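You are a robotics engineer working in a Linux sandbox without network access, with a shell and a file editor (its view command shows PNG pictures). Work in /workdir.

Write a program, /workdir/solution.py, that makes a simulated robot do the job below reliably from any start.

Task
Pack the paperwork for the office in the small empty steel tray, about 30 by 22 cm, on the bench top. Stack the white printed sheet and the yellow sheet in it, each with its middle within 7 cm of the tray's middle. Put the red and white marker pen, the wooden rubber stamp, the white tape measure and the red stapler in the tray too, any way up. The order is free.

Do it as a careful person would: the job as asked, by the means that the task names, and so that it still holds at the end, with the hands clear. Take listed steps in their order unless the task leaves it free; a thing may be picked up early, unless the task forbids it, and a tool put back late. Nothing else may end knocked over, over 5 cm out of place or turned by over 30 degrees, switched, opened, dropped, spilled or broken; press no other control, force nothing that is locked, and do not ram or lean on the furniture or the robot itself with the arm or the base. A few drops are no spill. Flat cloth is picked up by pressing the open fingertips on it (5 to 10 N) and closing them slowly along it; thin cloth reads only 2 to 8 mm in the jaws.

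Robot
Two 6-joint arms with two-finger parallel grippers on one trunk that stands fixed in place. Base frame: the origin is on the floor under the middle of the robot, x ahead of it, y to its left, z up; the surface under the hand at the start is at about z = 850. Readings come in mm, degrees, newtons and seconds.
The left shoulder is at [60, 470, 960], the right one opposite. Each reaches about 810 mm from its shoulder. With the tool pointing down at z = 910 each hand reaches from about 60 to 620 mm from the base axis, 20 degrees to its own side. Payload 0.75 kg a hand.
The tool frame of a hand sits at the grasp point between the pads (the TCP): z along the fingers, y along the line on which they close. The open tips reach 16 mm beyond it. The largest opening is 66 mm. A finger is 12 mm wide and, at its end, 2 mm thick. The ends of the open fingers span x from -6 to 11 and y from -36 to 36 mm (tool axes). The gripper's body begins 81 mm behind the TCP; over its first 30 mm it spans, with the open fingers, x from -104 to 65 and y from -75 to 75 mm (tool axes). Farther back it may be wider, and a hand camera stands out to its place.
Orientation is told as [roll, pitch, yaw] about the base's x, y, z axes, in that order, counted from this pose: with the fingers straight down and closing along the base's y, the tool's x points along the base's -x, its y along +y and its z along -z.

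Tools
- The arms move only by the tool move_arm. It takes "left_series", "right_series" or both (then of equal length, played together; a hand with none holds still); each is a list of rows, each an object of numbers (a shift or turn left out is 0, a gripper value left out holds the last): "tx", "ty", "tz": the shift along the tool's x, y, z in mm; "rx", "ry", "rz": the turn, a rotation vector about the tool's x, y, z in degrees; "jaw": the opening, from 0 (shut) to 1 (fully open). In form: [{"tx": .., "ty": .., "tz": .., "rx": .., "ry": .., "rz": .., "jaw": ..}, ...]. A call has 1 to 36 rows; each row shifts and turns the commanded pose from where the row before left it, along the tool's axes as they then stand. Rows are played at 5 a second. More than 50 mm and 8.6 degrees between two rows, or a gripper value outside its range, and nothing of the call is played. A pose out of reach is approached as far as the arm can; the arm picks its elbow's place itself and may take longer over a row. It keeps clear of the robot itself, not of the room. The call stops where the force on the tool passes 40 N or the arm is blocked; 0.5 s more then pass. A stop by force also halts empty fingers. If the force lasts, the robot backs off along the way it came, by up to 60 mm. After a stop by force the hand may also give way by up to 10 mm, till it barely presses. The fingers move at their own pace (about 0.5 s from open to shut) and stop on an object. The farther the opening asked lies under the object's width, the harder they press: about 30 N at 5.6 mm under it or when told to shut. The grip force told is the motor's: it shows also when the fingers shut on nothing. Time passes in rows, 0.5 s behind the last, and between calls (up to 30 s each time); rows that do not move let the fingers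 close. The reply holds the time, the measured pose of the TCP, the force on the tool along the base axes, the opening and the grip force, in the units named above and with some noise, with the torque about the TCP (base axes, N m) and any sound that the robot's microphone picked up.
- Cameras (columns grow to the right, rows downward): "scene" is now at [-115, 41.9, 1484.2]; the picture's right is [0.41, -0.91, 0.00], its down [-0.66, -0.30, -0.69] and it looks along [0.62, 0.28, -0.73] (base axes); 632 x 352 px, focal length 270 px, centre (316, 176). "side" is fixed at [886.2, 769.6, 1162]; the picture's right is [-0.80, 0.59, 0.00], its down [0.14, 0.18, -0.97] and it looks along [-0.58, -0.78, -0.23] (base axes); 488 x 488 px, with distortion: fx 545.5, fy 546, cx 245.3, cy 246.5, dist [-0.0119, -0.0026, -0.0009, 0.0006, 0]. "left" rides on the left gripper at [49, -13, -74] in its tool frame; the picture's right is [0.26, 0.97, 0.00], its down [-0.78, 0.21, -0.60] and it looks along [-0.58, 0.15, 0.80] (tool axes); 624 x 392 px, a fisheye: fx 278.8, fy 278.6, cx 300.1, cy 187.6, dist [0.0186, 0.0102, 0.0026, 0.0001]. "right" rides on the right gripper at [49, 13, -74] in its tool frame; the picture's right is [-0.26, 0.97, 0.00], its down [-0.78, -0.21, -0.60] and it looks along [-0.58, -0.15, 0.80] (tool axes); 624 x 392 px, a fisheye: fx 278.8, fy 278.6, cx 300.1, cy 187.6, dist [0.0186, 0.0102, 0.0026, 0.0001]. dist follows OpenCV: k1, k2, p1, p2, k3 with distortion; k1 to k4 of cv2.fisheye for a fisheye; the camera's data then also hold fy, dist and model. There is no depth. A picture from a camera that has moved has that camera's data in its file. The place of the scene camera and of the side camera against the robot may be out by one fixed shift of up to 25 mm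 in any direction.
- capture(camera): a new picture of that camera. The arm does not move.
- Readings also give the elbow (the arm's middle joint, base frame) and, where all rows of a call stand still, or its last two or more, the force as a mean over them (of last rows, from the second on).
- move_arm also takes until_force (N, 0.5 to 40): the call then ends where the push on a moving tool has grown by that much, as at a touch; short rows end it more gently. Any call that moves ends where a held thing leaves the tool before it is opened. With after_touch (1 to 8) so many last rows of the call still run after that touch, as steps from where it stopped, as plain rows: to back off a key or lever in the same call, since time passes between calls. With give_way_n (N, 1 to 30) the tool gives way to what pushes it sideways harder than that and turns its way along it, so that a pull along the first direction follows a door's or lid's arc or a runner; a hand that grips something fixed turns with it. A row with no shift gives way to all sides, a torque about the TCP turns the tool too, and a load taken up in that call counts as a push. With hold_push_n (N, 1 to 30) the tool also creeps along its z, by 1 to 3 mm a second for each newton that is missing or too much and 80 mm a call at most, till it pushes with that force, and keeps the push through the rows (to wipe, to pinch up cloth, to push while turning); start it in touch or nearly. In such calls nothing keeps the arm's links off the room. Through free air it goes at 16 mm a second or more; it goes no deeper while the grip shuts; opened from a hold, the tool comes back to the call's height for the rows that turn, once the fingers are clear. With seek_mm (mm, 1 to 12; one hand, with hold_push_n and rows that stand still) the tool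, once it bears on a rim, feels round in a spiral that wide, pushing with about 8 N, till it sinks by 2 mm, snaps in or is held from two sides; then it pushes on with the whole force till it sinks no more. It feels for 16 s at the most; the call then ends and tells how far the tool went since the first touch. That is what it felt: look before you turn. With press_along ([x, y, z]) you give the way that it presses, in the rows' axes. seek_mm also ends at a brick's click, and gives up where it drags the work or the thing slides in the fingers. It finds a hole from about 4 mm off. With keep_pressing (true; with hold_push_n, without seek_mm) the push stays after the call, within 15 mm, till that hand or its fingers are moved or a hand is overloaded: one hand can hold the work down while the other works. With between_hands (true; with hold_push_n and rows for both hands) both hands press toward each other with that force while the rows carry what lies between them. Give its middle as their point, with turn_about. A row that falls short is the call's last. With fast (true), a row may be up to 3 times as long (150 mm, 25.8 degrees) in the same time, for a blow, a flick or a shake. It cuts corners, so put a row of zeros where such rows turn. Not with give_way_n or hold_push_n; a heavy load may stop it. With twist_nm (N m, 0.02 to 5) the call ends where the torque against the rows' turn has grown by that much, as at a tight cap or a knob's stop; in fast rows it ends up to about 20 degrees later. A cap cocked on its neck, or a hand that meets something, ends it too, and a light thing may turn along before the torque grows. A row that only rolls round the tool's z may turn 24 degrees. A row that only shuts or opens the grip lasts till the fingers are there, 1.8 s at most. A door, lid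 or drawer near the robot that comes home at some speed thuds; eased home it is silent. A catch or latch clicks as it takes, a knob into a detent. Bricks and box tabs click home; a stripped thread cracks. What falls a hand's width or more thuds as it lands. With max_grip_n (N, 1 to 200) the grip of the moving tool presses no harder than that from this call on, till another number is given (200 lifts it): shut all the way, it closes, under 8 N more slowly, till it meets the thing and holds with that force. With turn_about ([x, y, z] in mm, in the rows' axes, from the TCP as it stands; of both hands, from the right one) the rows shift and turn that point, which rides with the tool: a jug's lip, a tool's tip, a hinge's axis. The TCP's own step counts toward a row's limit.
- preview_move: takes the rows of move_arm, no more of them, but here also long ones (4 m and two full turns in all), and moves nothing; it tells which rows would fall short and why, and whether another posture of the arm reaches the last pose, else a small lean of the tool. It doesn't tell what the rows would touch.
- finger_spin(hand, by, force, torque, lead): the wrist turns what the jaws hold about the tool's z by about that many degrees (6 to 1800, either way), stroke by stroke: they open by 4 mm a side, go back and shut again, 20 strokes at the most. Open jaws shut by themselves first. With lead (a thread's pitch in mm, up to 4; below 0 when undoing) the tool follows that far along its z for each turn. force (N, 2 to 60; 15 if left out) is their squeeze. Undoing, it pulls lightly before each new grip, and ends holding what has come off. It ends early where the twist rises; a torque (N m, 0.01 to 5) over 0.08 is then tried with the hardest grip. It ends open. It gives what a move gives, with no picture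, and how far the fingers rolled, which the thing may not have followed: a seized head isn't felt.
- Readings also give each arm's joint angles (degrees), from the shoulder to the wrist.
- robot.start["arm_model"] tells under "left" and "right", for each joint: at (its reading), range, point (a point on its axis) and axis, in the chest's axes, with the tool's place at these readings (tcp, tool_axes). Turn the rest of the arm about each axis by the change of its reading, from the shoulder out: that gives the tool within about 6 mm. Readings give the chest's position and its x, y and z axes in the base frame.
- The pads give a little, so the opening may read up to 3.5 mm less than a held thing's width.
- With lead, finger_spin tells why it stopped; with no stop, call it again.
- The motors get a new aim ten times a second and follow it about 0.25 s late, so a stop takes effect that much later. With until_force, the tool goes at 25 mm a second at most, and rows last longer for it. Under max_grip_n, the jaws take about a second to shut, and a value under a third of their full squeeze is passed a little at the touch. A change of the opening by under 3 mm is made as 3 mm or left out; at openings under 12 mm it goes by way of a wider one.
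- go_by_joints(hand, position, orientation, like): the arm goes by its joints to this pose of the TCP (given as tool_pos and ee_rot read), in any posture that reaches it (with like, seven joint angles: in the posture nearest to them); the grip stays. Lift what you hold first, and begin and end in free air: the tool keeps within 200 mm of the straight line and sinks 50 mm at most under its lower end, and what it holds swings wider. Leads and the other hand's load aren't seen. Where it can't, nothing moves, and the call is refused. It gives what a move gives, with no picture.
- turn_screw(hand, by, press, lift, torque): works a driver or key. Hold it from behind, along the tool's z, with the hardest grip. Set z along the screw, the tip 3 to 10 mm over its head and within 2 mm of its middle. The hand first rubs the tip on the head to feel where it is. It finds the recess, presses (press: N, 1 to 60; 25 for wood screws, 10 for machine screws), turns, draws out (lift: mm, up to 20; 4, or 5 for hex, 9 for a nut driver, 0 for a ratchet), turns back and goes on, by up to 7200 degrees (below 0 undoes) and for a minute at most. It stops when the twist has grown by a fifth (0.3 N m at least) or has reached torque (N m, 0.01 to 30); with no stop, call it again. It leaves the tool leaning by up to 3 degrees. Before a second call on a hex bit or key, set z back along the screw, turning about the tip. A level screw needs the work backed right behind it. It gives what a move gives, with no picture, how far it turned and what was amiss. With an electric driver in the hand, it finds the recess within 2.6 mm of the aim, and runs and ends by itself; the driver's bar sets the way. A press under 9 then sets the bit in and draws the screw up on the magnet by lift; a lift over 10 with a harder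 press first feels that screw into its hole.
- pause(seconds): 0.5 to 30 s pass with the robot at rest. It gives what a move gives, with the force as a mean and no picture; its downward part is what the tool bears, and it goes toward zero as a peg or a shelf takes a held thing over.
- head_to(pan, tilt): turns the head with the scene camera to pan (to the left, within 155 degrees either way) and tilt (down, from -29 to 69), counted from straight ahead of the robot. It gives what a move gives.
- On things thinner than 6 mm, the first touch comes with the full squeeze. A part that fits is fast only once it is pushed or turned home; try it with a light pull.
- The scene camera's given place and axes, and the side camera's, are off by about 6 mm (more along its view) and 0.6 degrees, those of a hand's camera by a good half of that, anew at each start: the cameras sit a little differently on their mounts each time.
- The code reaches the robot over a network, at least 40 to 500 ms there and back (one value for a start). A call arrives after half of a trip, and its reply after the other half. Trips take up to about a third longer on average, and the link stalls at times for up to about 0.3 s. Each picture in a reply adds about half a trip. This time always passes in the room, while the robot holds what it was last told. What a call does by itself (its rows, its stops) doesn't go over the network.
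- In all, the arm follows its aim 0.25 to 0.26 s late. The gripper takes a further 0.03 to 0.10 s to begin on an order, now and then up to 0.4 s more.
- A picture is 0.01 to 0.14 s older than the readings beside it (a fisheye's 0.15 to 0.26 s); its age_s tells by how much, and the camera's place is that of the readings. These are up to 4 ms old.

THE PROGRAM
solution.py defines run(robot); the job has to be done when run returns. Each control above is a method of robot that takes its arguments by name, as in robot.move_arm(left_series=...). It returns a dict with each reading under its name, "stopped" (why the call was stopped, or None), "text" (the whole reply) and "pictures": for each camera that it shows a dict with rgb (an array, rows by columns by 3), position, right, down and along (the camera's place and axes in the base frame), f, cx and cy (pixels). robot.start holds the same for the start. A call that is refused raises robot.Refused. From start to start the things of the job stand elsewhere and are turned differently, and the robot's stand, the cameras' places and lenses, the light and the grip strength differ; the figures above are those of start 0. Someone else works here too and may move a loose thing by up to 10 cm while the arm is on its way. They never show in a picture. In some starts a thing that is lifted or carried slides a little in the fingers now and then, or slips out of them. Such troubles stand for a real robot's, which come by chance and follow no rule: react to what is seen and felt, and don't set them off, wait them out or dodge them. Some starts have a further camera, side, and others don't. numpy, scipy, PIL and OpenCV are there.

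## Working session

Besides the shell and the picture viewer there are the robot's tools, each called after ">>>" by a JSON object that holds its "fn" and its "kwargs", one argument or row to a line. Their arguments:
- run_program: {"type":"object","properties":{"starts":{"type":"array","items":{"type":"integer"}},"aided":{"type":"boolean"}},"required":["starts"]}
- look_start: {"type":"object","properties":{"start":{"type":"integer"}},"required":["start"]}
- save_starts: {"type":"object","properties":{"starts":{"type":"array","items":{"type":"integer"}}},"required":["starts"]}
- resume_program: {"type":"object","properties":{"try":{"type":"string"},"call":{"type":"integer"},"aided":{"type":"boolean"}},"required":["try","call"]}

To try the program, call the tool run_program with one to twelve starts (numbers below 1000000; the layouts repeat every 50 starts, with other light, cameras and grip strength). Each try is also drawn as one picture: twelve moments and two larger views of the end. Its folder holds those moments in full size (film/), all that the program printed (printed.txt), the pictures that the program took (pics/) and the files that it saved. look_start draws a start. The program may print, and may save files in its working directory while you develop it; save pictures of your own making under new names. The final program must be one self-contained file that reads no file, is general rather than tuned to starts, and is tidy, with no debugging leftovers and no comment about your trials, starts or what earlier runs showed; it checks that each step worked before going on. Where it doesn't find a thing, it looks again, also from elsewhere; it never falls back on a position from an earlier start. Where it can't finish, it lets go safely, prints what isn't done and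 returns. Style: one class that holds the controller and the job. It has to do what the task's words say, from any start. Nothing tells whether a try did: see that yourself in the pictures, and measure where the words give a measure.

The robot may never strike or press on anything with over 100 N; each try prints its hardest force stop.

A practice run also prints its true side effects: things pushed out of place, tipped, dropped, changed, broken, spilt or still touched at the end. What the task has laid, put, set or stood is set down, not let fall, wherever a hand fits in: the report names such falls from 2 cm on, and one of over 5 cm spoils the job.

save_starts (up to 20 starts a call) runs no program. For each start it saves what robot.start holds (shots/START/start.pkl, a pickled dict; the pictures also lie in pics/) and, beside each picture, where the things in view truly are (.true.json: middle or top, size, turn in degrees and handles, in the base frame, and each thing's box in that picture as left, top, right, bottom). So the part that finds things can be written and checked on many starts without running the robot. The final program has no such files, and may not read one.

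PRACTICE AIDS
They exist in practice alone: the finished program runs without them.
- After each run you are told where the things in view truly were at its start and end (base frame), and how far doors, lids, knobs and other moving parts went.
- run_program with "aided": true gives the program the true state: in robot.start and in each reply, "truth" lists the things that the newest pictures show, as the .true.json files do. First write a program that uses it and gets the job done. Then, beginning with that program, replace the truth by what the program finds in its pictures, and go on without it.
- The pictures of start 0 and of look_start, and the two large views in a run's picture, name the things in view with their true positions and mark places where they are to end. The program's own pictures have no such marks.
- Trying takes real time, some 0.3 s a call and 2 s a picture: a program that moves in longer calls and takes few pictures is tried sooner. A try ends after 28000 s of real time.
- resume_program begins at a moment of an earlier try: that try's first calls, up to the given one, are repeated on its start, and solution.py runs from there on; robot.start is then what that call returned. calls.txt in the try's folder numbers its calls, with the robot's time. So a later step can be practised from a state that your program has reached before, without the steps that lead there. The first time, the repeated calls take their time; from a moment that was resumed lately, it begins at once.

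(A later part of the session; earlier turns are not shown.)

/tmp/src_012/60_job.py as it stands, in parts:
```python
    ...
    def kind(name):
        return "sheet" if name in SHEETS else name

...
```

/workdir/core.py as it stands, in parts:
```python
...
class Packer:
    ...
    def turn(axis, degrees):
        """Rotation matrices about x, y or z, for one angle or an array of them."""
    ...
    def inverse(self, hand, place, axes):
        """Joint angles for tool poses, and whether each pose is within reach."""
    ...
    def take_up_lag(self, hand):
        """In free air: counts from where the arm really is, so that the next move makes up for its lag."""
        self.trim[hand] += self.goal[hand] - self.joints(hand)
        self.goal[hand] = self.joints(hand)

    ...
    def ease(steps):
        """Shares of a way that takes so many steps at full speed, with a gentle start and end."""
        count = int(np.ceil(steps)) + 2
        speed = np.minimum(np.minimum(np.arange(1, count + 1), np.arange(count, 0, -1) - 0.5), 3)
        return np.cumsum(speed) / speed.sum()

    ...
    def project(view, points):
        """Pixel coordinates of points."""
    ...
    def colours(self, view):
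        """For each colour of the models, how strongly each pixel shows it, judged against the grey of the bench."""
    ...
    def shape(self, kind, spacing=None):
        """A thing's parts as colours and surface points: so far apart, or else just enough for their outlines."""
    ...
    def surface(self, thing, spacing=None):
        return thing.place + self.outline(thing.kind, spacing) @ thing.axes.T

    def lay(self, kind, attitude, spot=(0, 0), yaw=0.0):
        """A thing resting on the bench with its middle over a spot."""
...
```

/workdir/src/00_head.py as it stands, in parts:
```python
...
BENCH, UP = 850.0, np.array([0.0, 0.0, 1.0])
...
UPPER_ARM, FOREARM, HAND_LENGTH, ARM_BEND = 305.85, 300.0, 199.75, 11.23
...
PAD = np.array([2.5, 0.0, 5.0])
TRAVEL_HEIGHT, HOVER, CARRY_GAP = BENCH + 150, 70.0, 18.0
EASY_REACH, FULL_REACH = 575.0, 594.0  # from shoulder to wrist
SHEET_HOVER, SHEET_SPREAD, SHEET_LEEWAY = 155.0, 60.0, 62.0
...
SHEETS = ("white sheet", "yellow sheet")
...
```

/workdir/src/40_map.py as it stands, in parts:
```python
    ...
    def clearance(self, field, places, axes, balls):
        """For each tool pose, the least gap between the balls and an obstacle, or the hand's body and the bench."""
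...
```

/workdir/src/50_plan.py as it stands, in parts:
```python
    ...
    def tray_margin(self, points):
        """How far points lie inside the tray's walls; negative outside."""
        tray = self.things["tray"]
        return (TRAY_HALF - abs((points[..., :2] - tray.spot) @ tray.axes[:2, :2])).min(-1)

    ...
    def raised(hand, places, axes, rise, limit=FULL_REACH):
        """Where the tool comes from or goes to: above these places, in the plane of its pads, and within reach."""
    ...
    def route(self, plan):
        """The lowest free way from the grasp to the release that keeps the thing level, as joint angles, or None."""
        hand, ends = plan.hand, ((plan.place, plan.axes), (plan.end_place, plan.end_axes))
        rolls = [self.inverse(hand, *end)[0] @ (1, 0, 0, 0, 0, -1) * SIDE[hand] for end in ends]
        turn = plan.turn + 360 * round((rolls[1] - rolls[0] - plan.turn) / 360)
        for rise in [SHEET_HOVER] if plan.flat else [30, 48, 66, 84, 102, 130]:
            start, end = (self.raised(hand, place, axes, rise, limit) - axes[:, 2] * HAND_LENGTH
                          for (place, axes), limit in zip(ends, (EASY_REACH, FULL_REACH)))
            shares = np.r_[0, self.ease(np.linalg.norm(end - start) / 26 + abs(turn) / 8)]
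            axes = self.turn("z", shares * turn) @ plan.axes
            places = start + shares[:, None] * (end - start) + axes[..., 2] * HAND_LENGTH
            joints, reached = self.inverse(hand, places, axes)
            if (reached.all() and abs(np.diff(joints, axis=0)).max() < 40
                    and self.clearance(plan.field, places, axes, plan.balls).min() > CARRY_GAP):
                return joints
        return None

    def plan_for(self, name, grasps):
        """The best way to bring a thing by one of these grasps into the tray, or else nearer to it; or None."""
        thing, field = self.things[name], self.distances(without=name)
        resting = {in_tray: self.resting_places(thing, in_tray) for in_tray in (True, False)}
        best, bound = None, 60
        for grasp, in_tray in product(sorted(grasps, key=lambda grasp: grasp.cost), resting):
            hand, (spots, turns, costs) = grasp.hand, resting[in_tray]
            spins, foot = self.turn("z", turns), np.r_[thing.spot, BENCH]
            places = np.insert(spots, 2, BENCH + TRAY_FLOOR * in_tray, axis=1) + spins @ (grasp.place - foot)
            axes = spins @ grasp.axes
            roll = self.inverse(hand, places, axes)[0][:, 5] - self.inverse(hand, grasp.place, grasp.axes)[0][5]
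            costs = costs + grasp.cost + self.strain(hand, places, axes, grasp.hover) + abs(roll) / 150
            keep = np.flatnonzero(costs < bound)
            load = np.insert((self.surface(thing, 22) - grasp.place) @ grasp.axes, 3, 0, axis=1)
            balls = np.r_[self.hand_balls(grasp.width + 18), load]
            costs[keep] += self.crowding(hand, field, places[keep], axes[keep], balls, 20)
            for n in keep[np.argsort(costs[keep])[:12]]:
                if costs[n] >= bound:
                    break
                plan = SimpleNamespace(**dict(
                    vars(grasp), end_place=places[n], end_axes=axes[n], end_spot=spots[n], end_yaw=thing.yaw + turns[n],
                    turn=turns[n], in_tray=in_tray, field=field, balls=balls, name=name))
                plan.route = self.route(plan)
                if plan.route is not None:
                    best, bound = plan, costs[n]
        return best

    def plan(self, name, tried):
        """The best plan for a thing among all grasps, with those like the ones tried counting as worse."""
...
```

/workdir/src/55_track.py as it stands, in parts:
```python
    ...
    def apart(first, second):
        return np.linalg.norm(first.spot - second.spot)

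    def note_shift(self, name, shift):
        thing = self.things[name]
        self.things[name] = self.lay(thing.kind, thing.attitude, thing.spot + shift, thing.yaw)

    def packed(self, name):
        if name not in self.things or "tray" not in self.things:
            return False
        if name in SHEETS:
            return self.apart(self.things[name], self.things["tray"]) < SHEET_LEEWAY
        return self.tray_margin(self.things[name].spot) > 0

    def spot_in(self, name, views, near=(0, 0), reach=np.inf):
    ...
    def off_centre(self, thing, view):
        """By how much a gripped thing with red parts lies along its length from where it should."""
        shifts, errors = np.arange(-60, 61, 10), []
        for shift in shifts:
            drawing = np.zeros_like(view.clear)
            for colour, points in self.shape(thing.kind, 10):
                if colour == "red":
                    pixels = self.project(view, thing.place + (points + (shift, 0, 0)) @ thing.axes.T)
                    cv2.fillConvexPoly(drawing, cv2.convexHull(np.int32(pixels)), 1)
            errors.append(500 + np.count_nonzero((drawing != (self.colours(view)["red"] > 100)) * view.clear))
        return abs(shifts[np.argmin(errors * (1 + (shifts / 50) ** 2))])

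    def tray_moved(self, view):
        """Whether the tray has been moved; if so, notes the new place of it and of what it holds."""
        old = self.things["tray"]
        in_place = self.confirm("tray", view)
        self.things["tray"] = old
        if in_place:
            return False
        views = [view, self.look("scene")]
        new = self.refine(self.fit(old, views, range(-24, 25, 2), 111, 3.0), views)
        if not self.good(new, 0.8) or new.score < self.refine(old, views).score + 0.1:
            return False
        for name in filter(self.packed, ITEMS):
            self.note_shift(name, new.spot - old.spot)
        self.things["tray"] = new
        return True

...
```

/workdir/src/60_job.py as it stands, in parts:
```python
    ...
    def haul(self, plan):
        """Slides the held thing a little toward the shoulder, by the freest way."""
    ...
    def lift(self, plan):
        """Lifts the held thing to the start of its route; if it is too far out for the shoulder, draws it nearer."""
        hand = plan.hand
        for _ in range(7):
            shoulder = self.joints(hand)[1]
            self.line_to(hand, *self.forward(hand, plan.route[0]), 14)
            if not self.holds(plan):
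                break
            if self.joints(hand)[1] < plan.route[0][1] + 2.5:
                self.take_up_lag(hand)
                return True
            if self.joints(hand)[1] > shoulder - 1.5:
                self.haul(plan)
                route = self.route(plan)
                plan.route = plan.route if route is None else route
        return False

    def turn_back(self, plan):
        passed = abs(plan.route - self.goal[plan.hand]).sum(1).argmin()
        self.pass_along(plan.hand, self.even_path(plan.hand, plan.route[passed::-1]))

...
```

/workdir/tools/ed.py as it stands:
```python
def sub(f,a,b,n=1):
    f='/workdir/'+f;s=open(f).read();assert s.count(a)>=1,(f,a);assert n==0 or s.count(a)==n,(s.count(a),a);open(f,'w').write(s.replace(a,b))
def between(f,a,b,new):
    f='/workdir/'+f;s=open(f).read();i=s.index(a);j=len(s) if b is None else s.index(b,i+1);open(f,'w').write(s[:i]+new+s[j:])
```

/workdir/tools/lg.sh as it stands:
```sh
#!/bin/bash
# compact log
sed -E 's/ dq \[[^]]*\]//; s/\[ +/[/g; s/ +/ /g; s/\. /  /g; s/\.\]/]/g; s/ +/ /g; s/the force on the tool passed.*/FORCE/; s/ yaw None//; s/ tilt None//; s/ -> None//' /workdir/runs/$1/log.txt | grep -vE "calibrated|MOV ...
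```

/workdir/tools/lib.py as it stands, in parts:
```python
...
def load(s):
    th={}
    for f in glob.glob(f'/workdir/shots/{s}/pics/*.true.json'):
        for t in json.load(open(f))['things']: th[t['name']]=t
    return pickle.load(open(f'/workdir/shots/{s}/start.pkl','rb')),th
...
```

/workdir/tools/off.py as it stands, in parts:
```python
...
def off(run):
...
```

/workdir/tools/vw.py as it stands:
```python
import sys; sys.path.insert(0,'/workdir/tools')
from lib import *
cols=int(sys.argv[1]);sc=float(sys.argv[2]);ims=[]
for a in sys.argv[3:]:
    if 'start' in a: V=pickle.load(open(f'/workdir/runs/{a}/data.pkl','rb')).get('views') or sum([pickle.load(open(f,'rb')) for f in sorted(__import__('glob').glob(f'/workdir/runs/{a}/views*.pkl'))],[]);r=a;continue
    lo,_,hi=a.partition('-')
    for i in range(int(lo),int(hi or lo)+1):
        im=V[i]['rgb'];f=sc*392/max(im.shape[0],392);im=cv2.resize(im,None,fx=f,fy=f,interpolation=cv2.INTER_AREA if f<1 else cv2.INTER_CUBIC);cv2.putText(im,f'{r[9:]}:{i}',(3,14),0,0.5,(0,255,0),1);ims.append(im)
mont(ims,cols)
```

```bash
cd /workdir && cat > tools/mism.py <<'E'
import pickle,numpy as np,glob,re,collections,sys
np.set_printoptions(precision=1,suppress=True,linewidth=200)
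for r in sorted(glob.glob(sys.argv[1])):
    try: d=pickle.load(open(r+'/data.pkl','rb'))
    except: continue
    M=[m for m in d['moves'] if len(m)>11]
    for i,m in enumerate(M[:-3]):
        F=np.linalg.norm(m[6])
        if F>33.5 and m[7]:
            nx=[x for x in M[i+1:i+5] if x[1]==m[1]]
            print(r[5:],m[0],m[1][0],(m[8] or '-')[:5],'F',round(F),np.sign(m[6][0]),'lag',(m[5]-m[3])[1:3],'| jump',(nx[0][4]-m[5])[1:3] if nx else '', *[str((x[5]-x[3])[1:3])+('' if x[7] else 'S') for x in nx])
E
python3 tools/mism.py 'runs/02[5-9]*' | cut -c1-170 | head -90
```

```text
025_start26 71 l - F 34 1.0 lag [-2.   0.3] | jump [0. 0.] [-2.   0.3] [1.4 0.8] [2.8 1. ] [2.5 0.2]
025_start26 181 r - F 37 1.0 lag [ 3.5 -0.9] | jump [0. 0.] [ 0.8 -0.7] [ 1.8 -0.3]
025_start27 151 r marke F 35 -1.0 lag [-0.  2.] | jump [0. 0.] [0.4 0.1] [ 0.7 -0.6] [ 0.8 -0.6] [2.2 0.3]
025_start28 74 r cube  F 36 -1.0 lag [0.8 0. ] | jump [0. 0.] [0.4 0.8] [ 0.5 -0.3] [-1.2 -1.1] [-1.4 -0.6]
025_start28 137 r marke F 37 -1.0 lag [0.4 1.1] | jump [0. 0.] [ 0.5 -0.1] [ 0.3 -0.1] [ 0.3 -0.2] [1.3 2.1]
025_start28 149 r - F 39 1.0 lag [ 3.3 -0.3] | jump [0. 0.] [ 3.4 -0.5] [3.2 0.1] [3.2 0.1] [3.6 1. ]
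025_start28 150 r - F 38 1.0 lag [ 3.4 -0.5] | jump [0. 0.] [3.2 0.1] [3.2 0.1] [3.6 1. ] [0.2 1.8]
025_start28 155 r stapl F 38 -1.0 lag [0.2 1.8] | jump [0. 0.] [ 0.8 -0.3] [ 0.6 -0.2] [ 0.6 -0.2] [2.4 0.8]
025_start28 175 r rubbe F 38 -1.0 lag [0.3 1.3] | jump [0. 0.] [ 1.4 -1. ] [1.2 0. ] [1.2 0. ] [2.7 1.2]
025_start29 74 r cube  F 36 -1.0 lag [-0.1  1.8] | jump [0. 0.] [0.5 0.4] [ 0.  -0.1] [-1.7 -1.2] [-2.  -0.7]
025_start29 79 r cube  F 37 1.0 lag [-1.7 -1.2] | jump [0. 0.] [-2.  -0.7] [1.4 0.6] [3.3 0.4] [ 3.3 -0.3]
025_start29 136 r marke F 35 -1.0 lag [-0.3  2.3] | jump [0. 0.] [0.1 0.4] [ 0.5 -0.4] [ 0.5 -0.4] [0.5 0.7]
025_start29 156 r stapl F 38 -1.0 lag [0.7 0.8] | jump [0. 0.] [0.8 0.1] [ 0.8 -0.4] [ 0.8 -0.4] [2.1 1.7]
025_start29 176 r rubbe F 37 -1.0 lag [-0.1  2.1] | jump [0. 0.] [0.2 0.3] [0.8 0. ] [0.8 0.2] [1.7 0.8]
025_start30 177 r stapl F 34 -1.0 lag [-0.5  1.6] | jump [0. 0.] [-0.1  0.3] [-0.4  0.4] [-0.1 -0.2] [2.  0.4]
025_start30 187 r - F 37 1.0 lag [1.8 0.5] | jump [0. 0.] [-0.4 -0.3] [-0.9 -0.1] [-0.1  0. ] [-0.2 -0. ]
025_start30 199 r rubbe F 34 -1.0 lag [0.  1.7] | jump [0. 0.] [ 3.5 -0.3] [ 3.3 -0.2] [3.1 0.2] [ 0.9 -0.1]
025_start30 201 r rubbe F 36 1.0 lag [ 3.5 -0.3] | jump [0. 0.] [ 3.3 -0.2] [3.1 0.2] [ 0.9 -0.1] [ 1.  -0.3]
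025_start30 204 r rubbe F 34 -1.0 lag [ 0.9 -0.1] | jump [0. 0.] [ 1.  -0.3] [ 4.  -1.4] [ 0.9 -0.7]
025_start31 134 r marke F 37 -1.0 lag [0.3 1.3] | jump [0. 0.] [0.4 0.7] [0.5 0.1] [ 0.8 -0.2] [3.  0.8]
025_start31 153 r stapl F 39 -1.0 lag [0.8 1.1] | jump [0. 0.] [ 1.  -0.2] [ 0.7 -0.6] [0.8 0.1] [2.7 1.8]
025_start31 173 r rubbe F 37 -1.0 lag [0.5 1.1] | jump [0. 0.] [ 0.6 -0.1] [0.4 0.3] [0.4 1.1] [ 3.7 -0.4]
026_start32 155 r stapl F 39 -1.0 lag [0.9 1. ] | jump [0. 0.] [0.5 0.9] [0.7 0.4] [0.7 0.5] [ 2.  -0.2]
026_start32 177 r rubbe F 35 1.0 lag [ 3.2 -0.9] | jump [0. 0.] [ 3.2 -0.7] [2.5 1.4] [2.5 0.5] [3.1 0.5]
026_start33 136 r marke F 36 -1.0 lag [0.1 1.6] | jump [0. 0.] [0.3 0.1] [0.1 0.3] [0.3 0.3] [1.9 2.1]
026_start33 166 r stapl F 37 -1.0 lag [0.6 1.2] | jump [0. 0.] [0.6 0.1] [0.4 0.3] [0.6 0.3] [2.3 0.1]
026_start33 187 r rubbe F 37 -1.0 lag [0.  1.9] | jump [0. 0.] [ 0.9 -0.8] [ 2.3 -0.5] [ 2.2 -0.1] [3.2 0.6]
026_start33 190 r rubbe F 35 1.0 lag [ 2.3 -0.5] | jump [0. 0.] [ 2.2 -0.1] [3.2 0.6] [3.2 0.4]
026_start34 67 l - F 36 -1.0 lag [0.7 0.4] | jump [0. 0.] [0.7 0.4] [ 0.5 -0.5] [-1.5 -0.4] [-1.5 -0.4]
026_start34 107 l - F 36 -1.0 lag [ 1.  -0.2] | jump [0. 0.] [ 3.2 -0.6] [ 0.9 -0.2] [0.9 0.1] [0.9 0.1]
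026_start34 109 l - F 34 1.0 lag [ 3.2 -0.6] | jump [0. 0.] [ 0.9 -0.2] [0.9 0.1] [0.9 0.1] [3.6 0.9]
026_start34 155 r stapl F 38 -1.0 lag [1.  0.5] | jump [0. 0.] [ 0.9 -0.5] [ 0.6 -0. ] [0.6 0.3] [3.  1.1]
026_start34 175 r rubbe F 36 -1.0 lag [0.1 1.6] | jump [0. 0.] [0.6 0.2] [ 2.1 -1.4] [2.1 0.1] [2.6 1.4]
026_start35 65 l - F 34 -1.0 lag [ 0.  -0.5] | jump [0.3 0.8] [0.5 0.3] [0.7 0.3] [0.2 0.2] [-1.4 -0.7]
026_start35 110 l - F 36 1.0 lag [ 3.2 -0.6] | jump [0. 0.] [2.7 0.3] [2.8 0.2] [3.6 0.8] [2.8 0.5]
026_start35 112 l - F 34 1.0 lag [2.8 0.2] | jump [0. 0.] [3.6 0.8] [2.8 0.5] [0.3 0.3] [0.4 0. ]
026_start35 152 r stapl F 35 -1.0 lag [0.8 0.8] | jump [0. 0.] [0.3 1.2] [0.1 0.4] [0.5 0.3] [3.  0.8]
026_start36 29 l - F 34 -1.0 lag [-0.3  0.2] | jump [0. 0.] [ 2.3 -0.8] [ 0.3 -0.7] [ 1.3 -0.4]
026_start36 108 l - F 35 -1.0 lag [0.2 1.3] | jump [0. 0.] [ 0.7 -0.6] [ 0.7 -0.7] [ 0.7 -0. ] [ 0.7 -0. ]
026_start36 136 r marke F 35 -1.0 lag [0.7 0.4] | jump [0. 0.] [ 0.6 -0.4] [ 0.5 -0.1] [ 0.5 -0. ] [3.5 0.2]
026_start36 167 r stapl F 37 -1.0 lag [-0.2  0.5] | jump [0. 0.] [ 0.3 -1.7] [-0.4 -1.7] [ 0.1 -1.7] [ 3.1 -1.4]
026_start36 188 r rubbe F 36 -1.0 lag [0.2 1.4] | jump [0. 0.] [1.8 0.1] [1.2 0.1] [1.2 0.3] [2.3 1.1]
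026_start37 156 r stapl F 34 -1.0 lag [0.8 0.6] | jump [0. 0.] [0.6 0.2] [ 0.5 -0.1] [0.5 0.4] [1.7 1.1]
027_start51 134 r marke F 36 -1.0 lag [0.7 0.5] | jump [0. 0.] [ 0.7 -0.5] [ 0.4 -0.3] [0.6 0. ] [2.7 0.4]
027_start51 158 r stapl F 39 1.0 lag [2.7 0.9] | jump [0. 0.] [11.8  2.5]S [1.2 0.4]
027_start54 123 l - F 38 1.0 lag [ 3.1 -0.4] | jump [0. 0.] [ 3.  -0.5] [ 2.7 -0. ] [ 2.7 -0. ] [3.5 0.8]
027_start54 124 l - F 34 1.0 lag [ 3.  -0.5] | jump [0. 0.] [ 2.7 -0. ] [ 2.7 -0. ] [3.5 0.8] [ 3.3 -0.1]
027_start54 215 r rubbe F 34 1.0 lag [3.1 0.4] | jump [0. 0.] [ 3.2 -0.3] [2.8 0.6] [0.6 1.9] [0.6 0.7]
027_start55 159 r marke F 36 -1.0 lag [0.6 0.6] | jump [0. 0.] [0.2 0.5] [0.4 0.3] [0.4 0.3] [3.4 0.1]
027_start55 169 r - F 37 1.0 lag [1.7 1.7] | jump [0. 0.] [-0.5  0.6] [ 0. -0.] [0.5 0.6] [3.1 0.3]
027_start55 192 r stapl F 34 1.0 lag [3.4 0.8] | jump [0. 0.] [0.7 1.3] [0.6 1.5] [0.5 0.9] [0.5 0.7]
027_start55 212 r rubbe F 36 -1.0 lag [0.4 1.2] | jump [0. 0.] [0.4 0.1] [ 0.4 -0.3] [ 0.6 -0. ] [3.3 0.7]
027_start57 136 r marke F 38 -1.0 lag [ 1.1 -0.6] | jump [0. 0.] [0.8 0.1] [ 0.6 -0.1] [ 0.8 -0.1] [2.7 0.7]
027_start57 159 r - F 34 -1.0 lag [-0.7  0.3] | jump [0. 0.] [ 1.3 -0.2] [-0.4 -0.2] [-1.2  0.1] [0.4 0.4]
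027_start57 176 r - F 34 -1.0 lag [0.4 0.9] | jump [0. 0.] [2.4 0.3] [0.4 0.6] [-0.1  0.1] [0.3 0.2]
027_start57 192 r stapl F 40 -1.0 lag [-0.1  2.8] | jump [0. 0.] [-0.3  1.8] [-0.8  2.4] [-0.7  2.4] [0.2 3.9]
027_start57 211 r rubbe F 38 -1.0 lag [0.1 1.6] | jump [0. 0.] [0.2 0.5] [0.  0.2] [0.5 0.6] [2.5 1.3]
027_start59 65 l - F 35 -1.0 lag [ 0.5 -1.6] | jump [0.1 1.2] [ 0.6 -0.2] [0.3 0.8] [ 0.5 -0.7] [-1.2 -1.5]
027_start59 72 l - F 34 1.0 lag [-1.4 -0.9] | jump [0. 0.] [ 2.1 -0.1] [3.2 0.5] [2.6 0.1] [ 0.2 -0. ]
027_start59 158 l stapl F 35 1.0 lag [ 2.9 -0.4] | jump [0. 0.] [1.6 0.1] [-0.8 -0.1] [-0.9 -0.2] [-0.8 -0.2]
027_start59 181 r rubbe F 34 1.0 lag [ 3.4 -0.7] | jump [0. 0.] [ 2.7 -0. ] [2.7 0.8] [1.5 1.2] [1.5 1. ]
028_start52 71 l - F 35 1.0 lag [-1.8 -0.5] | jump [0. 0.] [-1.6 -0.8] [1.7 0.1] [2.7 1.1] [ 2.5 -0.1]
028_start52 142 r - F 36 1.0 lag [ 3.1 -0.1] | jump [0. 0.] [0.4 0.5] [0.4 0.1] [0.4 0.1] [0.3 0.1]
028_start52 154 r stapl F 36 -1.0 lag [1.  0.5] | jump [0. 0.] [ 1.  -0.5] [ 0.8 -0.1] [ 0.8 -0.1] [3.1 0.7]
028_start52 169 l - F 35 1.0 lag [ 3.3 -0.2] | jump [0. 0.] [3.1 0.2] [3.1 0.4] [3.1 0.4] [3.2 0.9]
028_start56 54 r - F 34 -1.0 lag [0.3 0.2] | jump [0. 0.] [ 2.1 -0.5] [-0.2  0.5] [ 1.8 -0.3] [-0.7  1.1]
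028_start56 134 r marke F 36 -1.0 lag [0.8 0.5] | jump [0. 0.] [0.4 0.4] [0.1 0.4] [ 0.6 -0.2] [3.1 0.5]
028_start56 156 r stapl F 39 -1.0 lag [1.  0.5] | jump [0. 0.] [0.8 0.2] [ 0.9 -0.3] [0.9 0.1] [2.8 1.2]
028_start56 176 r rubbe F 36 -1.0 lag [0.3 1.3] | jump [0. 0.] [ 3.4 -0.4] [ 3.2 -0.2] [ 3.2 -0.1] [0.4 1.2]
028_start56 178 r rubbe F 37 1.0 lag [ 3.4 -0.4] | jump [0. 0.] [ 3.2 -0.2] [ 3.2 -0.1] [0.4 1.2] [0.5 1. ]
028_start56 179 r rubbe F 35 1.0 lag [ 3.2 -0.2] | jump [0. 0.] [ 3.2 -0.1] [0.4 1.2] [0.5 1. ]
028_start56 181 r rubbe F 36 -1.0 lag [0.4 1.2] | jump [0. 0.] [0.5 1. ] [10.3  3. ]S [1.  0.4]
028_start58 80 r cube  F 34 1.0 lag [-2. -0.] | jump [0. 0.] [-2.1 -0. ] [1.4 0.2] [2.9 0.8] [2.1 2. ]
028_start58 84 r cube  F 38 1.0 lag [2.1 2. ] | jump [0. 0.] [2.5 1.6] [0.2 0.4] [1.5 0.1]
028_start58 122 l tape  F 36 -1.0 lag [0.7 1. ] | jump [0. 0.] [ 1.  -0.1] [ 1.  -0.6] [1.  0.2] [0.6 0.7]
028_start58 127 l tape  F 35 -1.0 lag [0.6 0.7] | jump [0. 0.] [1.3 0.2] [ 3.5 -1.5] [ 0.8 -1.1] [ 1.9 -0.5]
028_start58 130 l - F 37 1.0 lag [ 3.5 -1.5] | jump [0. 0.] [ 0.8 -1.1] [ 1.9 -0.5]
028_start58 173 r stapl F 36 -1.0 lag [0.6 1.5] | jump [0. 0.] [0.7 0.2] [ 0.6 -0.9] [ 0.7 -0.3] [2.4 0.6]
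028_start58 193 r rubbe F 34 -1.0 lag [0.9 0. ] | jump [0. 0.] [ 0.6 -0.4] [-0.1 -0.3] [ 0.6 -0.2] [3.4 0.3]
028_start58 199 r rubbe F 39 1.0 lag [2.9 0.5] | jump [0. 0.] [2.3 1.9] [ 0.3 -0. ] [1.5 0.1]
028_start60 138 r marke F 34 -1.0 lag [0.3 1.4] | jump [0. 0.] [0.1 1. ] [0.2 0.1] [0.6 0.1] [2.5 0.9]
028_start60 166 r - F 35 1.0 lag [2.7 0.2] | jump [0. 0.] [0.5 0.8] [0.4 0.1] [0.6 0.1] [0.4 0. ]
028_start60 180 r stapl F 39 -1.0 lag [0.5 1.4] | jump [0. 0.] [0.5 0.7] [0.6 0.1] [0.6 0.1] [3.2 0.4]
028_start60 200 r rubbe F 36 -1.0 lag [0.1 1.6] | jump [0. 0.] [ 0.8 -0.5] [ 2.8 -0.4] [ 2.8 -0.3] [0.7 0.7]
028_start60 203 r rubbe F 35 1.0 lag [ 2.8 -0.4] | jump [0. 0.] [ 2.8 -0.3] [0.7 0.7] [0.8 0.2]
028_start60 205 r rubbe F 34 -1.0 lag [0.7 0.7] | jump [0. 0.] [0.8 0.2] [2.9 0.3] [ 0.5 -0.7]
028_start60 206 r rubbe F 37 -1.0 lag [0.8 0.2] | jump [0. 0.] [2.9 0.3] [ 0.5 -0.7] [1.4 0.1]
028_start63 97 l deliv F 35 -1.0 lag [0.2 1.4] | jump [0. 0.] [0.4 0.1] [ 0.3 -0.5] [-1.1 -1. ] [-1.4 -0.6]
028_start63 104 l deliv F 35 -1.0 lag [0.5 0.6] | jump [0. 0.] [0.3 1.5] [ 1.1 -0.8] [ 1.2 -0.5] [ 3.1 -0.5]
028_start63 117 l tape  F 38 -1.0 lag [0.8 0.7] | jump [0. 0.] [0.2 1.3] [0.3 0.6] [0.3 0.5] [0.6 1.7]
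```

```bash
cd /workdir; tools/lg.sh 029_start67 190 | sed -n '/PLAN marker/,/PLAN stamp/p'; python3 tools/vw.py 3 0.75 029_start67 44-50
```

```text
[149 294s v43] PLAN marker right [0 0 0] 0.0 True [261 59] 63 3s
[154 308s v44] confirm marker True [517 -426] yaw 226 att 0 score 0.77 | truth d [1 -4] z 859.0 yaw -135.0 tilt 0 shift [0 1.5] [0 0]
 >> call 154 MOVED marker pen [516.0, -422.0, 859.0] -> [547.0, -367.0, 859.0] yaw -135.0 -> -136.0 tilt 0
 >> call 155 MOVED marker pen [547.0, -367.0, 859.0] -> [541.0, -360.0, 858.0] yaw -136.0 -> -124.0 tilt 51
[156 311s v44] down True right at [514.8 -426.7 868.3] err [-0.5 0.6 -0.7] [0.1 0.2 0.2] F [4.0, -0.3, 5.8] w 47.0 0.0
 >> call 156 MOVED marker pen [541.0, -360.0, 858.0] -> [556.0, -367.0, 858.0] yaw -124.0 -> -126.0 tilt 54
[159 314s v45] held True right at [514.5 -426.7 867.8] err [-0.7 0.6 -1.2] [0.1 0.2 0.2] F [-8.2, -1.5, 2.7] w 16.7 33.0
[160 316s v45] lifted True right at [514.8 -427.8 933.1] err [0 0 0] [0 0 0] F [-0.8, 0.1, -9.6] w 16.7 33.2
[164 327s v46] down True right at [262.6 57.6 874.3] err [0.3 1.5 2.3] [0.1 0 -0.4] F [9.3, 22.4, 14.5] w 16.7 33.0
[168 331s v47] confirm marker False [258 59] yaw 292 att 0 score -0.01 | truth d [21 -59] z 887.0 yaw -68.0 tilt 57 shift [-3 0] [-22 58]
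[177 353s v50] spot marker True [237 118] yaw 293 att 0 score 0.70 | truth d [0 0] z 887.0 yaw -68.0 tilt 57
[177 353s v50] PLAN stapler right [40 0 0] 1.78 True [389 22] -355 3s
[182 372s v51] confirm stapler True [674 -174] yaw 358 att 0 score 0.82 | truth d [4 -6] z 866.0 yaw -2.0 tilt 0 shift [1.5 -1.5] [2 -2]
[184 375s v51] down True right at [673.5 -176.4 893 ] err [0.1 -1.9 0.4] [0.1 -0.1 0.1] F [18.7, 12.6, 1.4] w 62.9 0.0
[187 378s v52] held True right at [673 -176.5 892.6] err [-0.3 -2 0 ] [-0 -0.2 -0.1] F [11.7, 8.6, 1.1] w 34.9 32.2
[188 380s v52] lifted True right at [660.5 -183.8 954.7] err [0 0 0] [0 0 0] F [-0.1, -0.9, -11.1] w 34.9 32.5
[192 388s v53] down True right at [389.8 23.6 906.9] err [0.8 1.8 11.3] [0.7 -0.7 0.1] F [0.3, 4.9, 10.7] w 34.9 32.5
[196 393s v54] confirm stapler True [388 22] yaw 4 att 0 score 0.78 | truth d [3 -4] z 871.0 yaw 4.0 tilt 0 shift [-1.5 0 ] [-2 0]
[196 393s v54] PLAN stamp right [0 0 0] 0.0 True [249 16] 26 2s
```

View /workdir/view/m.png

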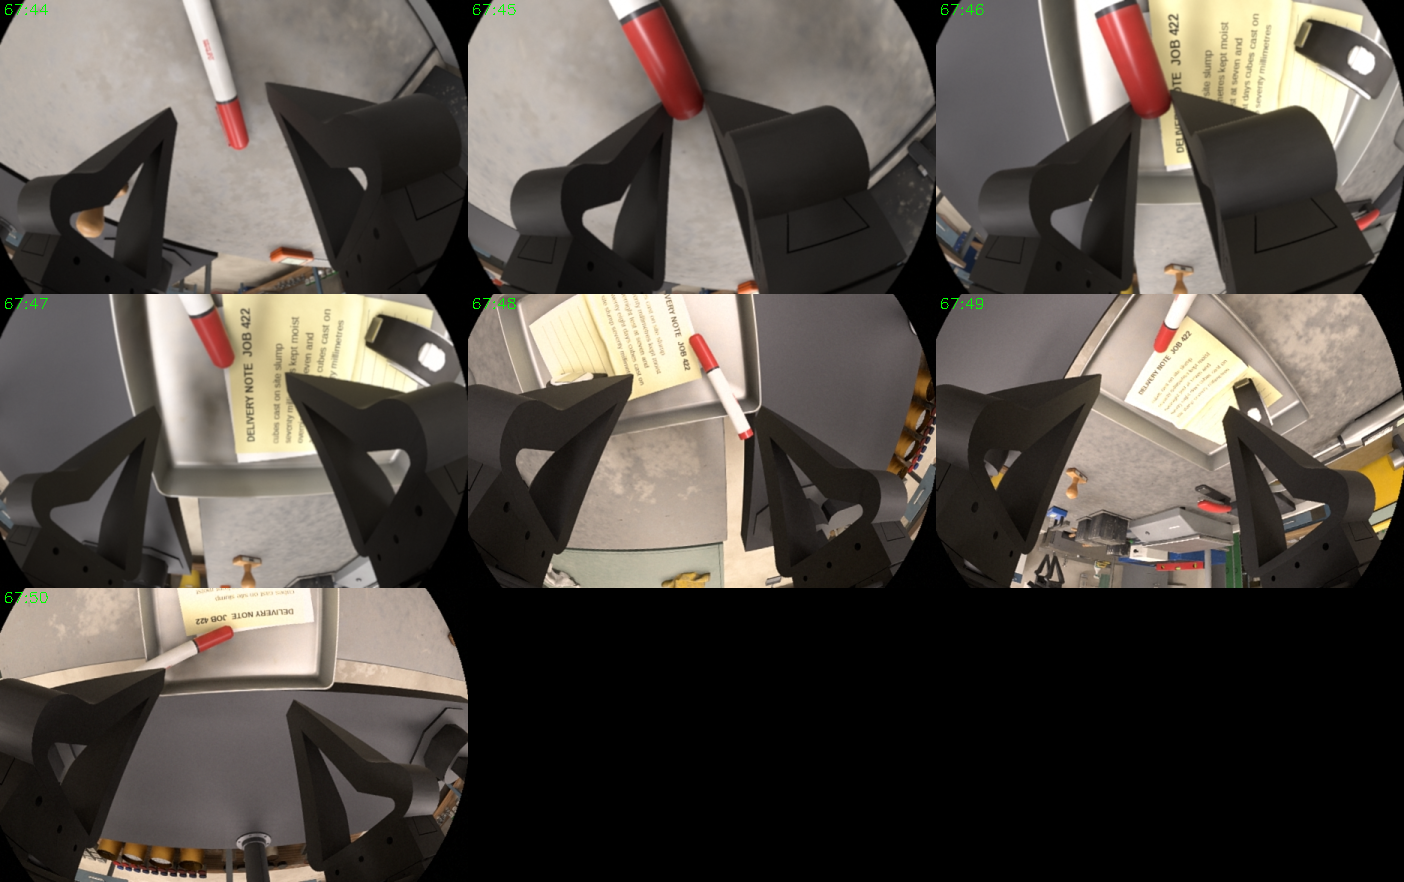

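```bash
cd /workdir && cat tools/ed.py; cat src/30_find.py | sed -n 1,75p
```

```text
def sub(f,a,b,n=1):
    f='/workdir/'+f;s=open(f).read();assert s.count(a)>=1,(f,a);assert n==0 or s.count(a)==n,(s.count(a),a);open(f,'w').write(s.replace(a,b))
def between(f,a,b,new):
    f='/workdir/'+f;s=open(f).read();i=s.index(a);j=len(s) if b is None else s.index(b,i+1);open(f,'w').write(s[:i]+new+s[j:])
    # ------------------------------------------------------------------ finding things

    def colours(self, view):
        """For each colour of the models, how strongly each pixel shows it, judged against the grey of the bench."""
        if not hasattr(view, "colours"):
            logs = np.log(view.rgb.astype(np.float32) + 8)
            pixels = self.project(view, self.grid(BENCH)[50:280:4, ::4])
            samples = self.sample(logs, pixels)[self.sample(view.clear, pixels) > 0]
            red, green, blue = cv2.split(logs - np.median(samples if len(samples) else logs[view.clear > 0], 0))
            light, redness, yellowness = (red + green + blue) / 3, red - green, green - blue
            slope = ndimage.gaussian_gradient_magnitude(light, 0.8)
            view.light = cv2.GaussianBlur(light, (0, 0), 0.7)
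            strokes = cv2.morphologyEx(view.light, cv2.MORPH_BLACKHAT, np.ones((5, 5)))
            strokes *= view.light + strokes > 0.15
            disc = cv2.getStructuringElement(cv2.MORPH_ELLIPSE, (25, 25))
            blocks = cv2.morphologyEx(cv2.morphologyEx(strokes, cv2.MORPH_CLOSE, disc), cv2.MORPH_OPEN, disc)
            strengths = {
                "ink": blocks / 0.02 - 0.8,
                "yellow": cv2.blur(yellowness, (3, 3)) / 0.25,
                "red": (redness - abs(yellowness) - 0.15) / 0.3,
                "wood": np.min([redness - 0.03, yellowness - 0.08, 0.42 - redness, 0.62 - yellowness], 0) / 0.08,
                "dark": (1 - np.tanh(light / 0.35 + 1)) / 2 - np.maximum(redness - 0.15, 0) / 0.2,
                "white": (light + 0.1) / 0.6,
                "edge": cv2.GaussianBlur(slope / (slope + 0.05), (0, 0), 1)}
            view.colours = {colour: np.uint8(255 * np.clip(value, 0, 1)) for colour, value in strengths.items()}
        return view.colours

    @lru_cache(maxsize=None)
    def shape(self, kind, spacing=None):
        """A thing's parts as colours and surface points: so far apart, or else just enough for their outlines."""
        parts = []
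        for colour, rounded, middle, half, pitch in PARTS[kind]:
            rounded = np.array([axis in rounded for axis in "xyz"])
            counts = 2 + 3 * rounded if spacing is None else 2 + np.int32(np.multiply(half, 2 / spacing))
            points = np.array(list(product(*(np.linspace(-1, 1, count) for count in counts))))
            points = points[abs(points).max(1) == 1]
            if rounded.any():
                ring = points[:, rounded]
                points[:, rounded] *= (abs(ring).max(1) / (np.linalg.norm(ring, axis=1) + 1e-9))[:, None]
            parts.append((colour, middle + (points * half) @ self.turn("y", pitch).T))
        return parts

    def outline(self, kind, spacing=None):
        return np.concatenate([points for _, points in self.shape(kind, spacing)])

    def surface(self, thing, spacing=None):
        return thing.place + self.outline(thing.kind, spacing) @ thing.axes.T

    def lay(self, kind, attitude, spot=(0, 0), yaw=0.0):
        """A thing resting on the bench with its middle over a spot."""
        axes = self.turn("y", attitude[1]) @ self.turn("x", attitude[0])
        points = self.outline(kind) @ axes.T
        foot = np.r_[(points.min(0) + points.max(0))[:2] / 2, min(points[:, 2].min(), 0)]
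        parts = [(colour, points @ axes.T - foot) for colour, points in self.shape(kind)]
        radius = np.linalg.norm((points - foot)[:, :2], axis=1).max()
        return SimpleNamespace(
            kind=kind, attitude=attitude, spot=np.array(spot, float), yaw=yaw, parts=parts, score=0.0,
            place=np.r_[spot, BENCH] - self.turn("z", yaw) @ foot, axes=self.turn("z", yaw) @ axes,
            level=max(parts[0][1][:, 2].mean(), parts[0][1][:, 2].max() - 8), radius=radius, halo=max(6, radius / 10))

    def patterns(self, thing, yaws, eye, cell):
        """How a thing looks from an eye at each yaw, as part numbers drawn on the plane at the thing's level."""
        outlines, depths = [], []
        for _, points in thing.parts:
            rays = points @ self.turn("z", -yaws) - eye
            outlines.append((eye + rays * (thing.level - eye[2]) / np.minimum(rays[..., 2:], -30))[..., :2] / cell)
            depths.append(np.linalg.norm(rays.mean(1), axis=1))
        half = int(max(abs(outline).max() for outline in outlines) + thing.halo / cell) + 1
        drawings = np.zeros((len(yaws), 2 * half + 1, 2 * half + 1), np.uint8)
        for n, drawing in enumerate(drawings):
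            for k in np.argsort([-depth[n] for depth in depths]):
                hull = cv2.convexHull(np.int32(16 * (outlines[k][n, :, ::-1] + half)))
                cv2.fillConvexPoly(drawing, hull, 1 + int(k), shift=4)
        return half, drawings
```

```bash
cd /workdir && python3 - <<'E'
import sys;sys.path.insert(0,'tools')
from ed import *
between('src/55_track.py','        shifts, errors = np.arange(-60, 61, 10), []','    def tray_moved','''        red, errors = self.colours(view)["red"] > 100, []
        for shift, yaw in product(range(-70, 71, 10), (0, -8, 8)):
            drawing, axes = np.zeros_like(view.clear), self.turn("z", yaw) @ thing.axes
            for colour, points in self.shape(thing.kind, 10):
                if colour == "red":
                    pixels = self.project(view, thing.place + (points + (shift, 0, 0)) @ axes.T)
                    cv2.fillConvexPoly(drawing, cv2.convexHull(np.int32(pixels)), 1)
            error = 500 + np.count_nonzero((drawing != red) * view.clear)
            errors.append((error * (1 + (shift / 50) ** 2), abs(shift)))
        return min(errors)[1]

''')
sub('src/55_track.py','''        if name in SHEETS:
            return self.apart(self.things[name], self.things["tray"]) < SHEET_LEEWAY
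        return self.tray_margin(self.things[name].spot) > 0
''','''        thing = self.things[name]
        if name in SHEETS:
            return self.apart(thing, self.things["tray"]) < SHEET_LEEWAY
        astride = thing.radius > 60 and self.tray_margin(self.surface(thing)).min() < -16
        return self.tray_margin(thing.spot) > 0 and not astride
''')
sub('src/00_head.py','TRAVEL_HEIGHT, HOVER, CARRY_GAP = BENCH + 150, 70.0, 18.0','TRAVEL_HEIGHT, HOVER = BENCH + 150, 70.0\nAMPLE_GAP, LEAST_GAP = 45.0, 18.0  # between a carried thing and what it passes')
between('src/50_plan.py','        for rise in [SHEET_HOVER] if plan.flat','    def plan_for','''        best, best_gap = None, LEAST_GAP
        for rise in [SHEET_HOVER] if plan.flat else [52, 74, 96, 124]:
            start, end = (self.raised(hand, place, axes, rise, limit) - axes[:, 2] * HAND_LENGTH
                          for (place, axes), limit in zip(ends, (EASY_REACH, FULL_REACH)))
            shares = np.r_[0, self.ease(np.linalg.norm(end - start) / 22 + abs(turn) / 8)]
            axes = self.turn("z", shares * turn) @ plan.axes
            places = start + shares[:, None] * (end - start) + axes[..., 2] * HAND_LENGTH
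            joints, reached = self.inverse(hand, places, axes)
            if reached.all() and abs(np.diff(joints, axis=0)).max() < 40:
                gap = self.clearance(plan.field, places, axes, plan.balls).min()
                if gap > AMPLE_GAP:
                    return joints
                if gap > best_gap:
                    best, best_gap = joints, gap
        return best

''')
sub('src/50_plan.py','"""The lowest free way from the grasp to the release that keeps the thing level, as joint angles, or None."""','"""A low but free way from the grasp to the release that keeps the thing level, as joint angles, or None."""')
between('src/60_job.py','            if self.joints(hand)[1] < plan.route[0][1] + 2.5:','    def turn_back','''            if self.joints(hand)[1] < plan.route[0][1] + 2.5:
                self.take_up_lag(hand)
                return True
            if self.joints(hand)[1] < shoulder - 1.5:
                self.take_up_lag(hand)
            else:
                self.haul(plan)
                route = self.route(plan)
                plan.route = plan.route if route is None else route
        return False

''')
E
sed -n '/def clearance/,/^$/p' src/40_map.py; sed -n '/def distances/,/^$/p' src/40_map.py
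cat > tools/evoff.py <<'E'
import sys,re,glob;sys.path.insert(0,'/workdir/tools')
from off import *
from multiprocessing import Pool
def f(r):
    P,V=off(r);L=open(f'/workdir/runs/{r}/log.txt').read().split('\n');out=[];th=None
    for l in L:
        m=re.search(r'\] confirm (marker|stapler) True \[\s*(-?\d+)\.\s+(-?\d+)\.\] yaw (-?\d+) att (-?\d+)',l)
        if m: th=P.lay(m[1],(int(m[5]),0),(int(m[2]),int(m[3])),float(m[4]))
        if 'PLAN' in l: th=None
        m=re.search(r' v(\d+)\] held ',l)
        if m and th and float(l.split(' w ')[1].split()[0])>8:
            v=V[int(m[1])];res=[]
            for s in (0,-65,-45,45,65):
                t=P.lay(th.kind,th.attitude,th.spot+s*th.axes[:2,0],th.yaw)
                res.append(P.off_centre(t,v))
            out.append(f'{th.kind[0]}{res}');th=None
    return r,out
rs=sorted(x[5:] for a in sys.argv[1:] for x in glob.glob(a))
with Pool(4) as p:
    for r,o in p.map(f,rs): print(r,*o)
E
python3 tools/evoff.py 'runs/02[5-9]*'
```

```text
    def clearance(self, field, places, axes, balls):
        """For each tool pose, the least gap between the balls and an obstacle, or the hand's body and the bench."""
        points = np.float32(places)[:, None] + np.float32(balls[:, :3]) @ np.float32(np.swapaxes(axes, 1, 2))
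        heights = points[..., 2] - BENCH
        gaps = field[(np.clip(np.int32(heights / LAYER + 0.5), 0, LAYERS - 1),) + self.cells(points)]
        gaps = gaps + np.maximum(heights - LAYER * LAYERS, 0)
        return (np.where(balls[:, 3] > 0, np.minimum(gaps, heights), gaps) - balls[:, 3]).min(1)

    def distances(self, without=None):
        """Distance to the nearest obstacle, in layers over the map; negative inside."""
        heights = self.ground.copy()
        for name, thing in self.things.items():
            if name != without and thing.kind != "sheet":
                points = self.surface(thing, 1.3)
                np.maximum.at(heights, self.cells(points), points[:, 2] - BENCH)
        field = np.full((LAYERS,) + MAP_SHAPE, 60, np.float32)
        for k in range(LAYERS):
            solid = np.uint8(heights > LAYER * max(k - 0.5, 0))
            outside, inside = (CELL * cv2.distanceTransform(mask, cv2.DIST_L2, 5).clip(0, 30)
                               for mask in (1 - solid, solid))
            field[k] = np.minimum(field[k], outside - np.minimum(inside, solid * (heights - LAYER * k)))
            for above in range(1, min(LAYERS - k, 12)):
                field[k + above] = np.minimum(field[k + above], np.hypot(outside, LAYER * above))
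        return field

025_start26 m[10, 40, 30, 30, 10] s[0, 60, 40, 50, 70]
025_start27 m[0, 60, 40, 50, 70] s[0, 60, 40, 50, 70]
025_start28 m[0, 50, 40, 10, 0] s[30, 20, 10, 40, 60]
025_start29 m[0, 40, 30, 20, 0] s[10, 30, 20, 30, 50]
025_start30 m[10, 40, 40, 10, 0] s[10, 50, 30, 50, 70]
025_start31 m[10, 70, 50, 40, 60] s[0, 60, 40, 50, 70]
026_start32 m[10, 40, 20, 20, 0] s[0, 60, 40, 40, 60]
026_start33 m[0, 70, 50, 40, 60] s[0, 60, 40, 50, 70]
026_start34 m[0, 50, 30, 20, 10] s[0, 70, 50, 40, 60]
026_start35 m[0, 10, 10, 10, 0] s[0, 60, 40, 50, 70]
026_start36 m[0, 60, 40, 20, 60] s[0, 60, 40, 10, 0]
026_start37 m[0, 50, 30, 30, 10] s[10, 50, 30, 60, 10]
027_start50 m[0, 10, 10, 10, 0] m[10, 70, 50, 30, 40] s[0, 60, 40, 50, 70]
027_start51 m[10, 40, 20, 20, 0] s[0, 60, 40, 50, 10]
027_start54 m[0, 60, 40, 40, 60] s[0, 0, 0, 40, 60]
027_start55 m[0, 40, 20, 20, 0] s[0, 60, 40, 50, 70]
027_start57 m[0, 70, 50, 40, 60] s[10, 70, 50, 40, 60] s[0, 60, 40, 40, 60]
027_start59 m[0, 40, 20, 10, 0] s[10, 0, 0, 30, 0]
028_start52 m[10, 40, 40, 10, 0] s[0, 70, 50, 40, 60]
028_start53 m[0, 40, 20, 20, 0] s[20, 30, 10, 60, 60]
028_start56 m[0, 50, 30, 30, 10] s[0, 60, 40, 10, 20]
028_start58 m[0, 70, 50, 40, 60] s[0, 60, 40, 50, 70]
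028_start60 m[10, 50, 40, 40, 10] s[10, 60, 40, 50, 70]
028_start63 m[0, 40, 20, 20, 0] s[10, 70, 50, 40, 60]
029_start58 m[0, 70, 50, 40, 60] s[10, 60, 40, 50, 70]
029_start61 m[0, 60, 40, 40, 60] s[0, 60, 40, 10, 20]
029_start62 m[0, 50, 30, 10, 0] s[0, 60, 40, 50, 70]
029_start64 m[0, 60, 40, 50, 70] s[0, 60, 40, 50, 70]
029_start65 m[0, 40, 30, 20, 0] s[10, 20, 10, 40, 60]
029_start67 m[70, 0, 20, 0, 10] s[0, 30, 30, 40, 30]
```

```bash
cd /workdir && grep -H "off centre" runs/02[5-9]*/log.txt | cut -c1-100; for r in 025_start28 028_start53 027_start59 029_start67 027_start54 029_start65; do echo $r $(sed -n '/PLAN stapler/,$p' runs/$r/log.txt | grep -m1 held | cut -c1-20); done > /tmp/l; cat /tmp/l; python3 tools/vw.py 3 0.7 $(sed -E 's/ \[.* v([0-9]+)\].*/ \1/' /tmp/l)
```

```text
runs/025_start28/log.txt:[153 310s v44] off centre 30 False
runs/028_start53/log.txt:[171 349s v51] off centre 20 True
025_start28 [153 310s v44] held
028_start53 [171 349s v51] held
027_start59 [153 326s v44] held
029_start67 [187 378s v52] held
027_start54 [173 356s v52] held
029_start65 [161 368s v48] held
```

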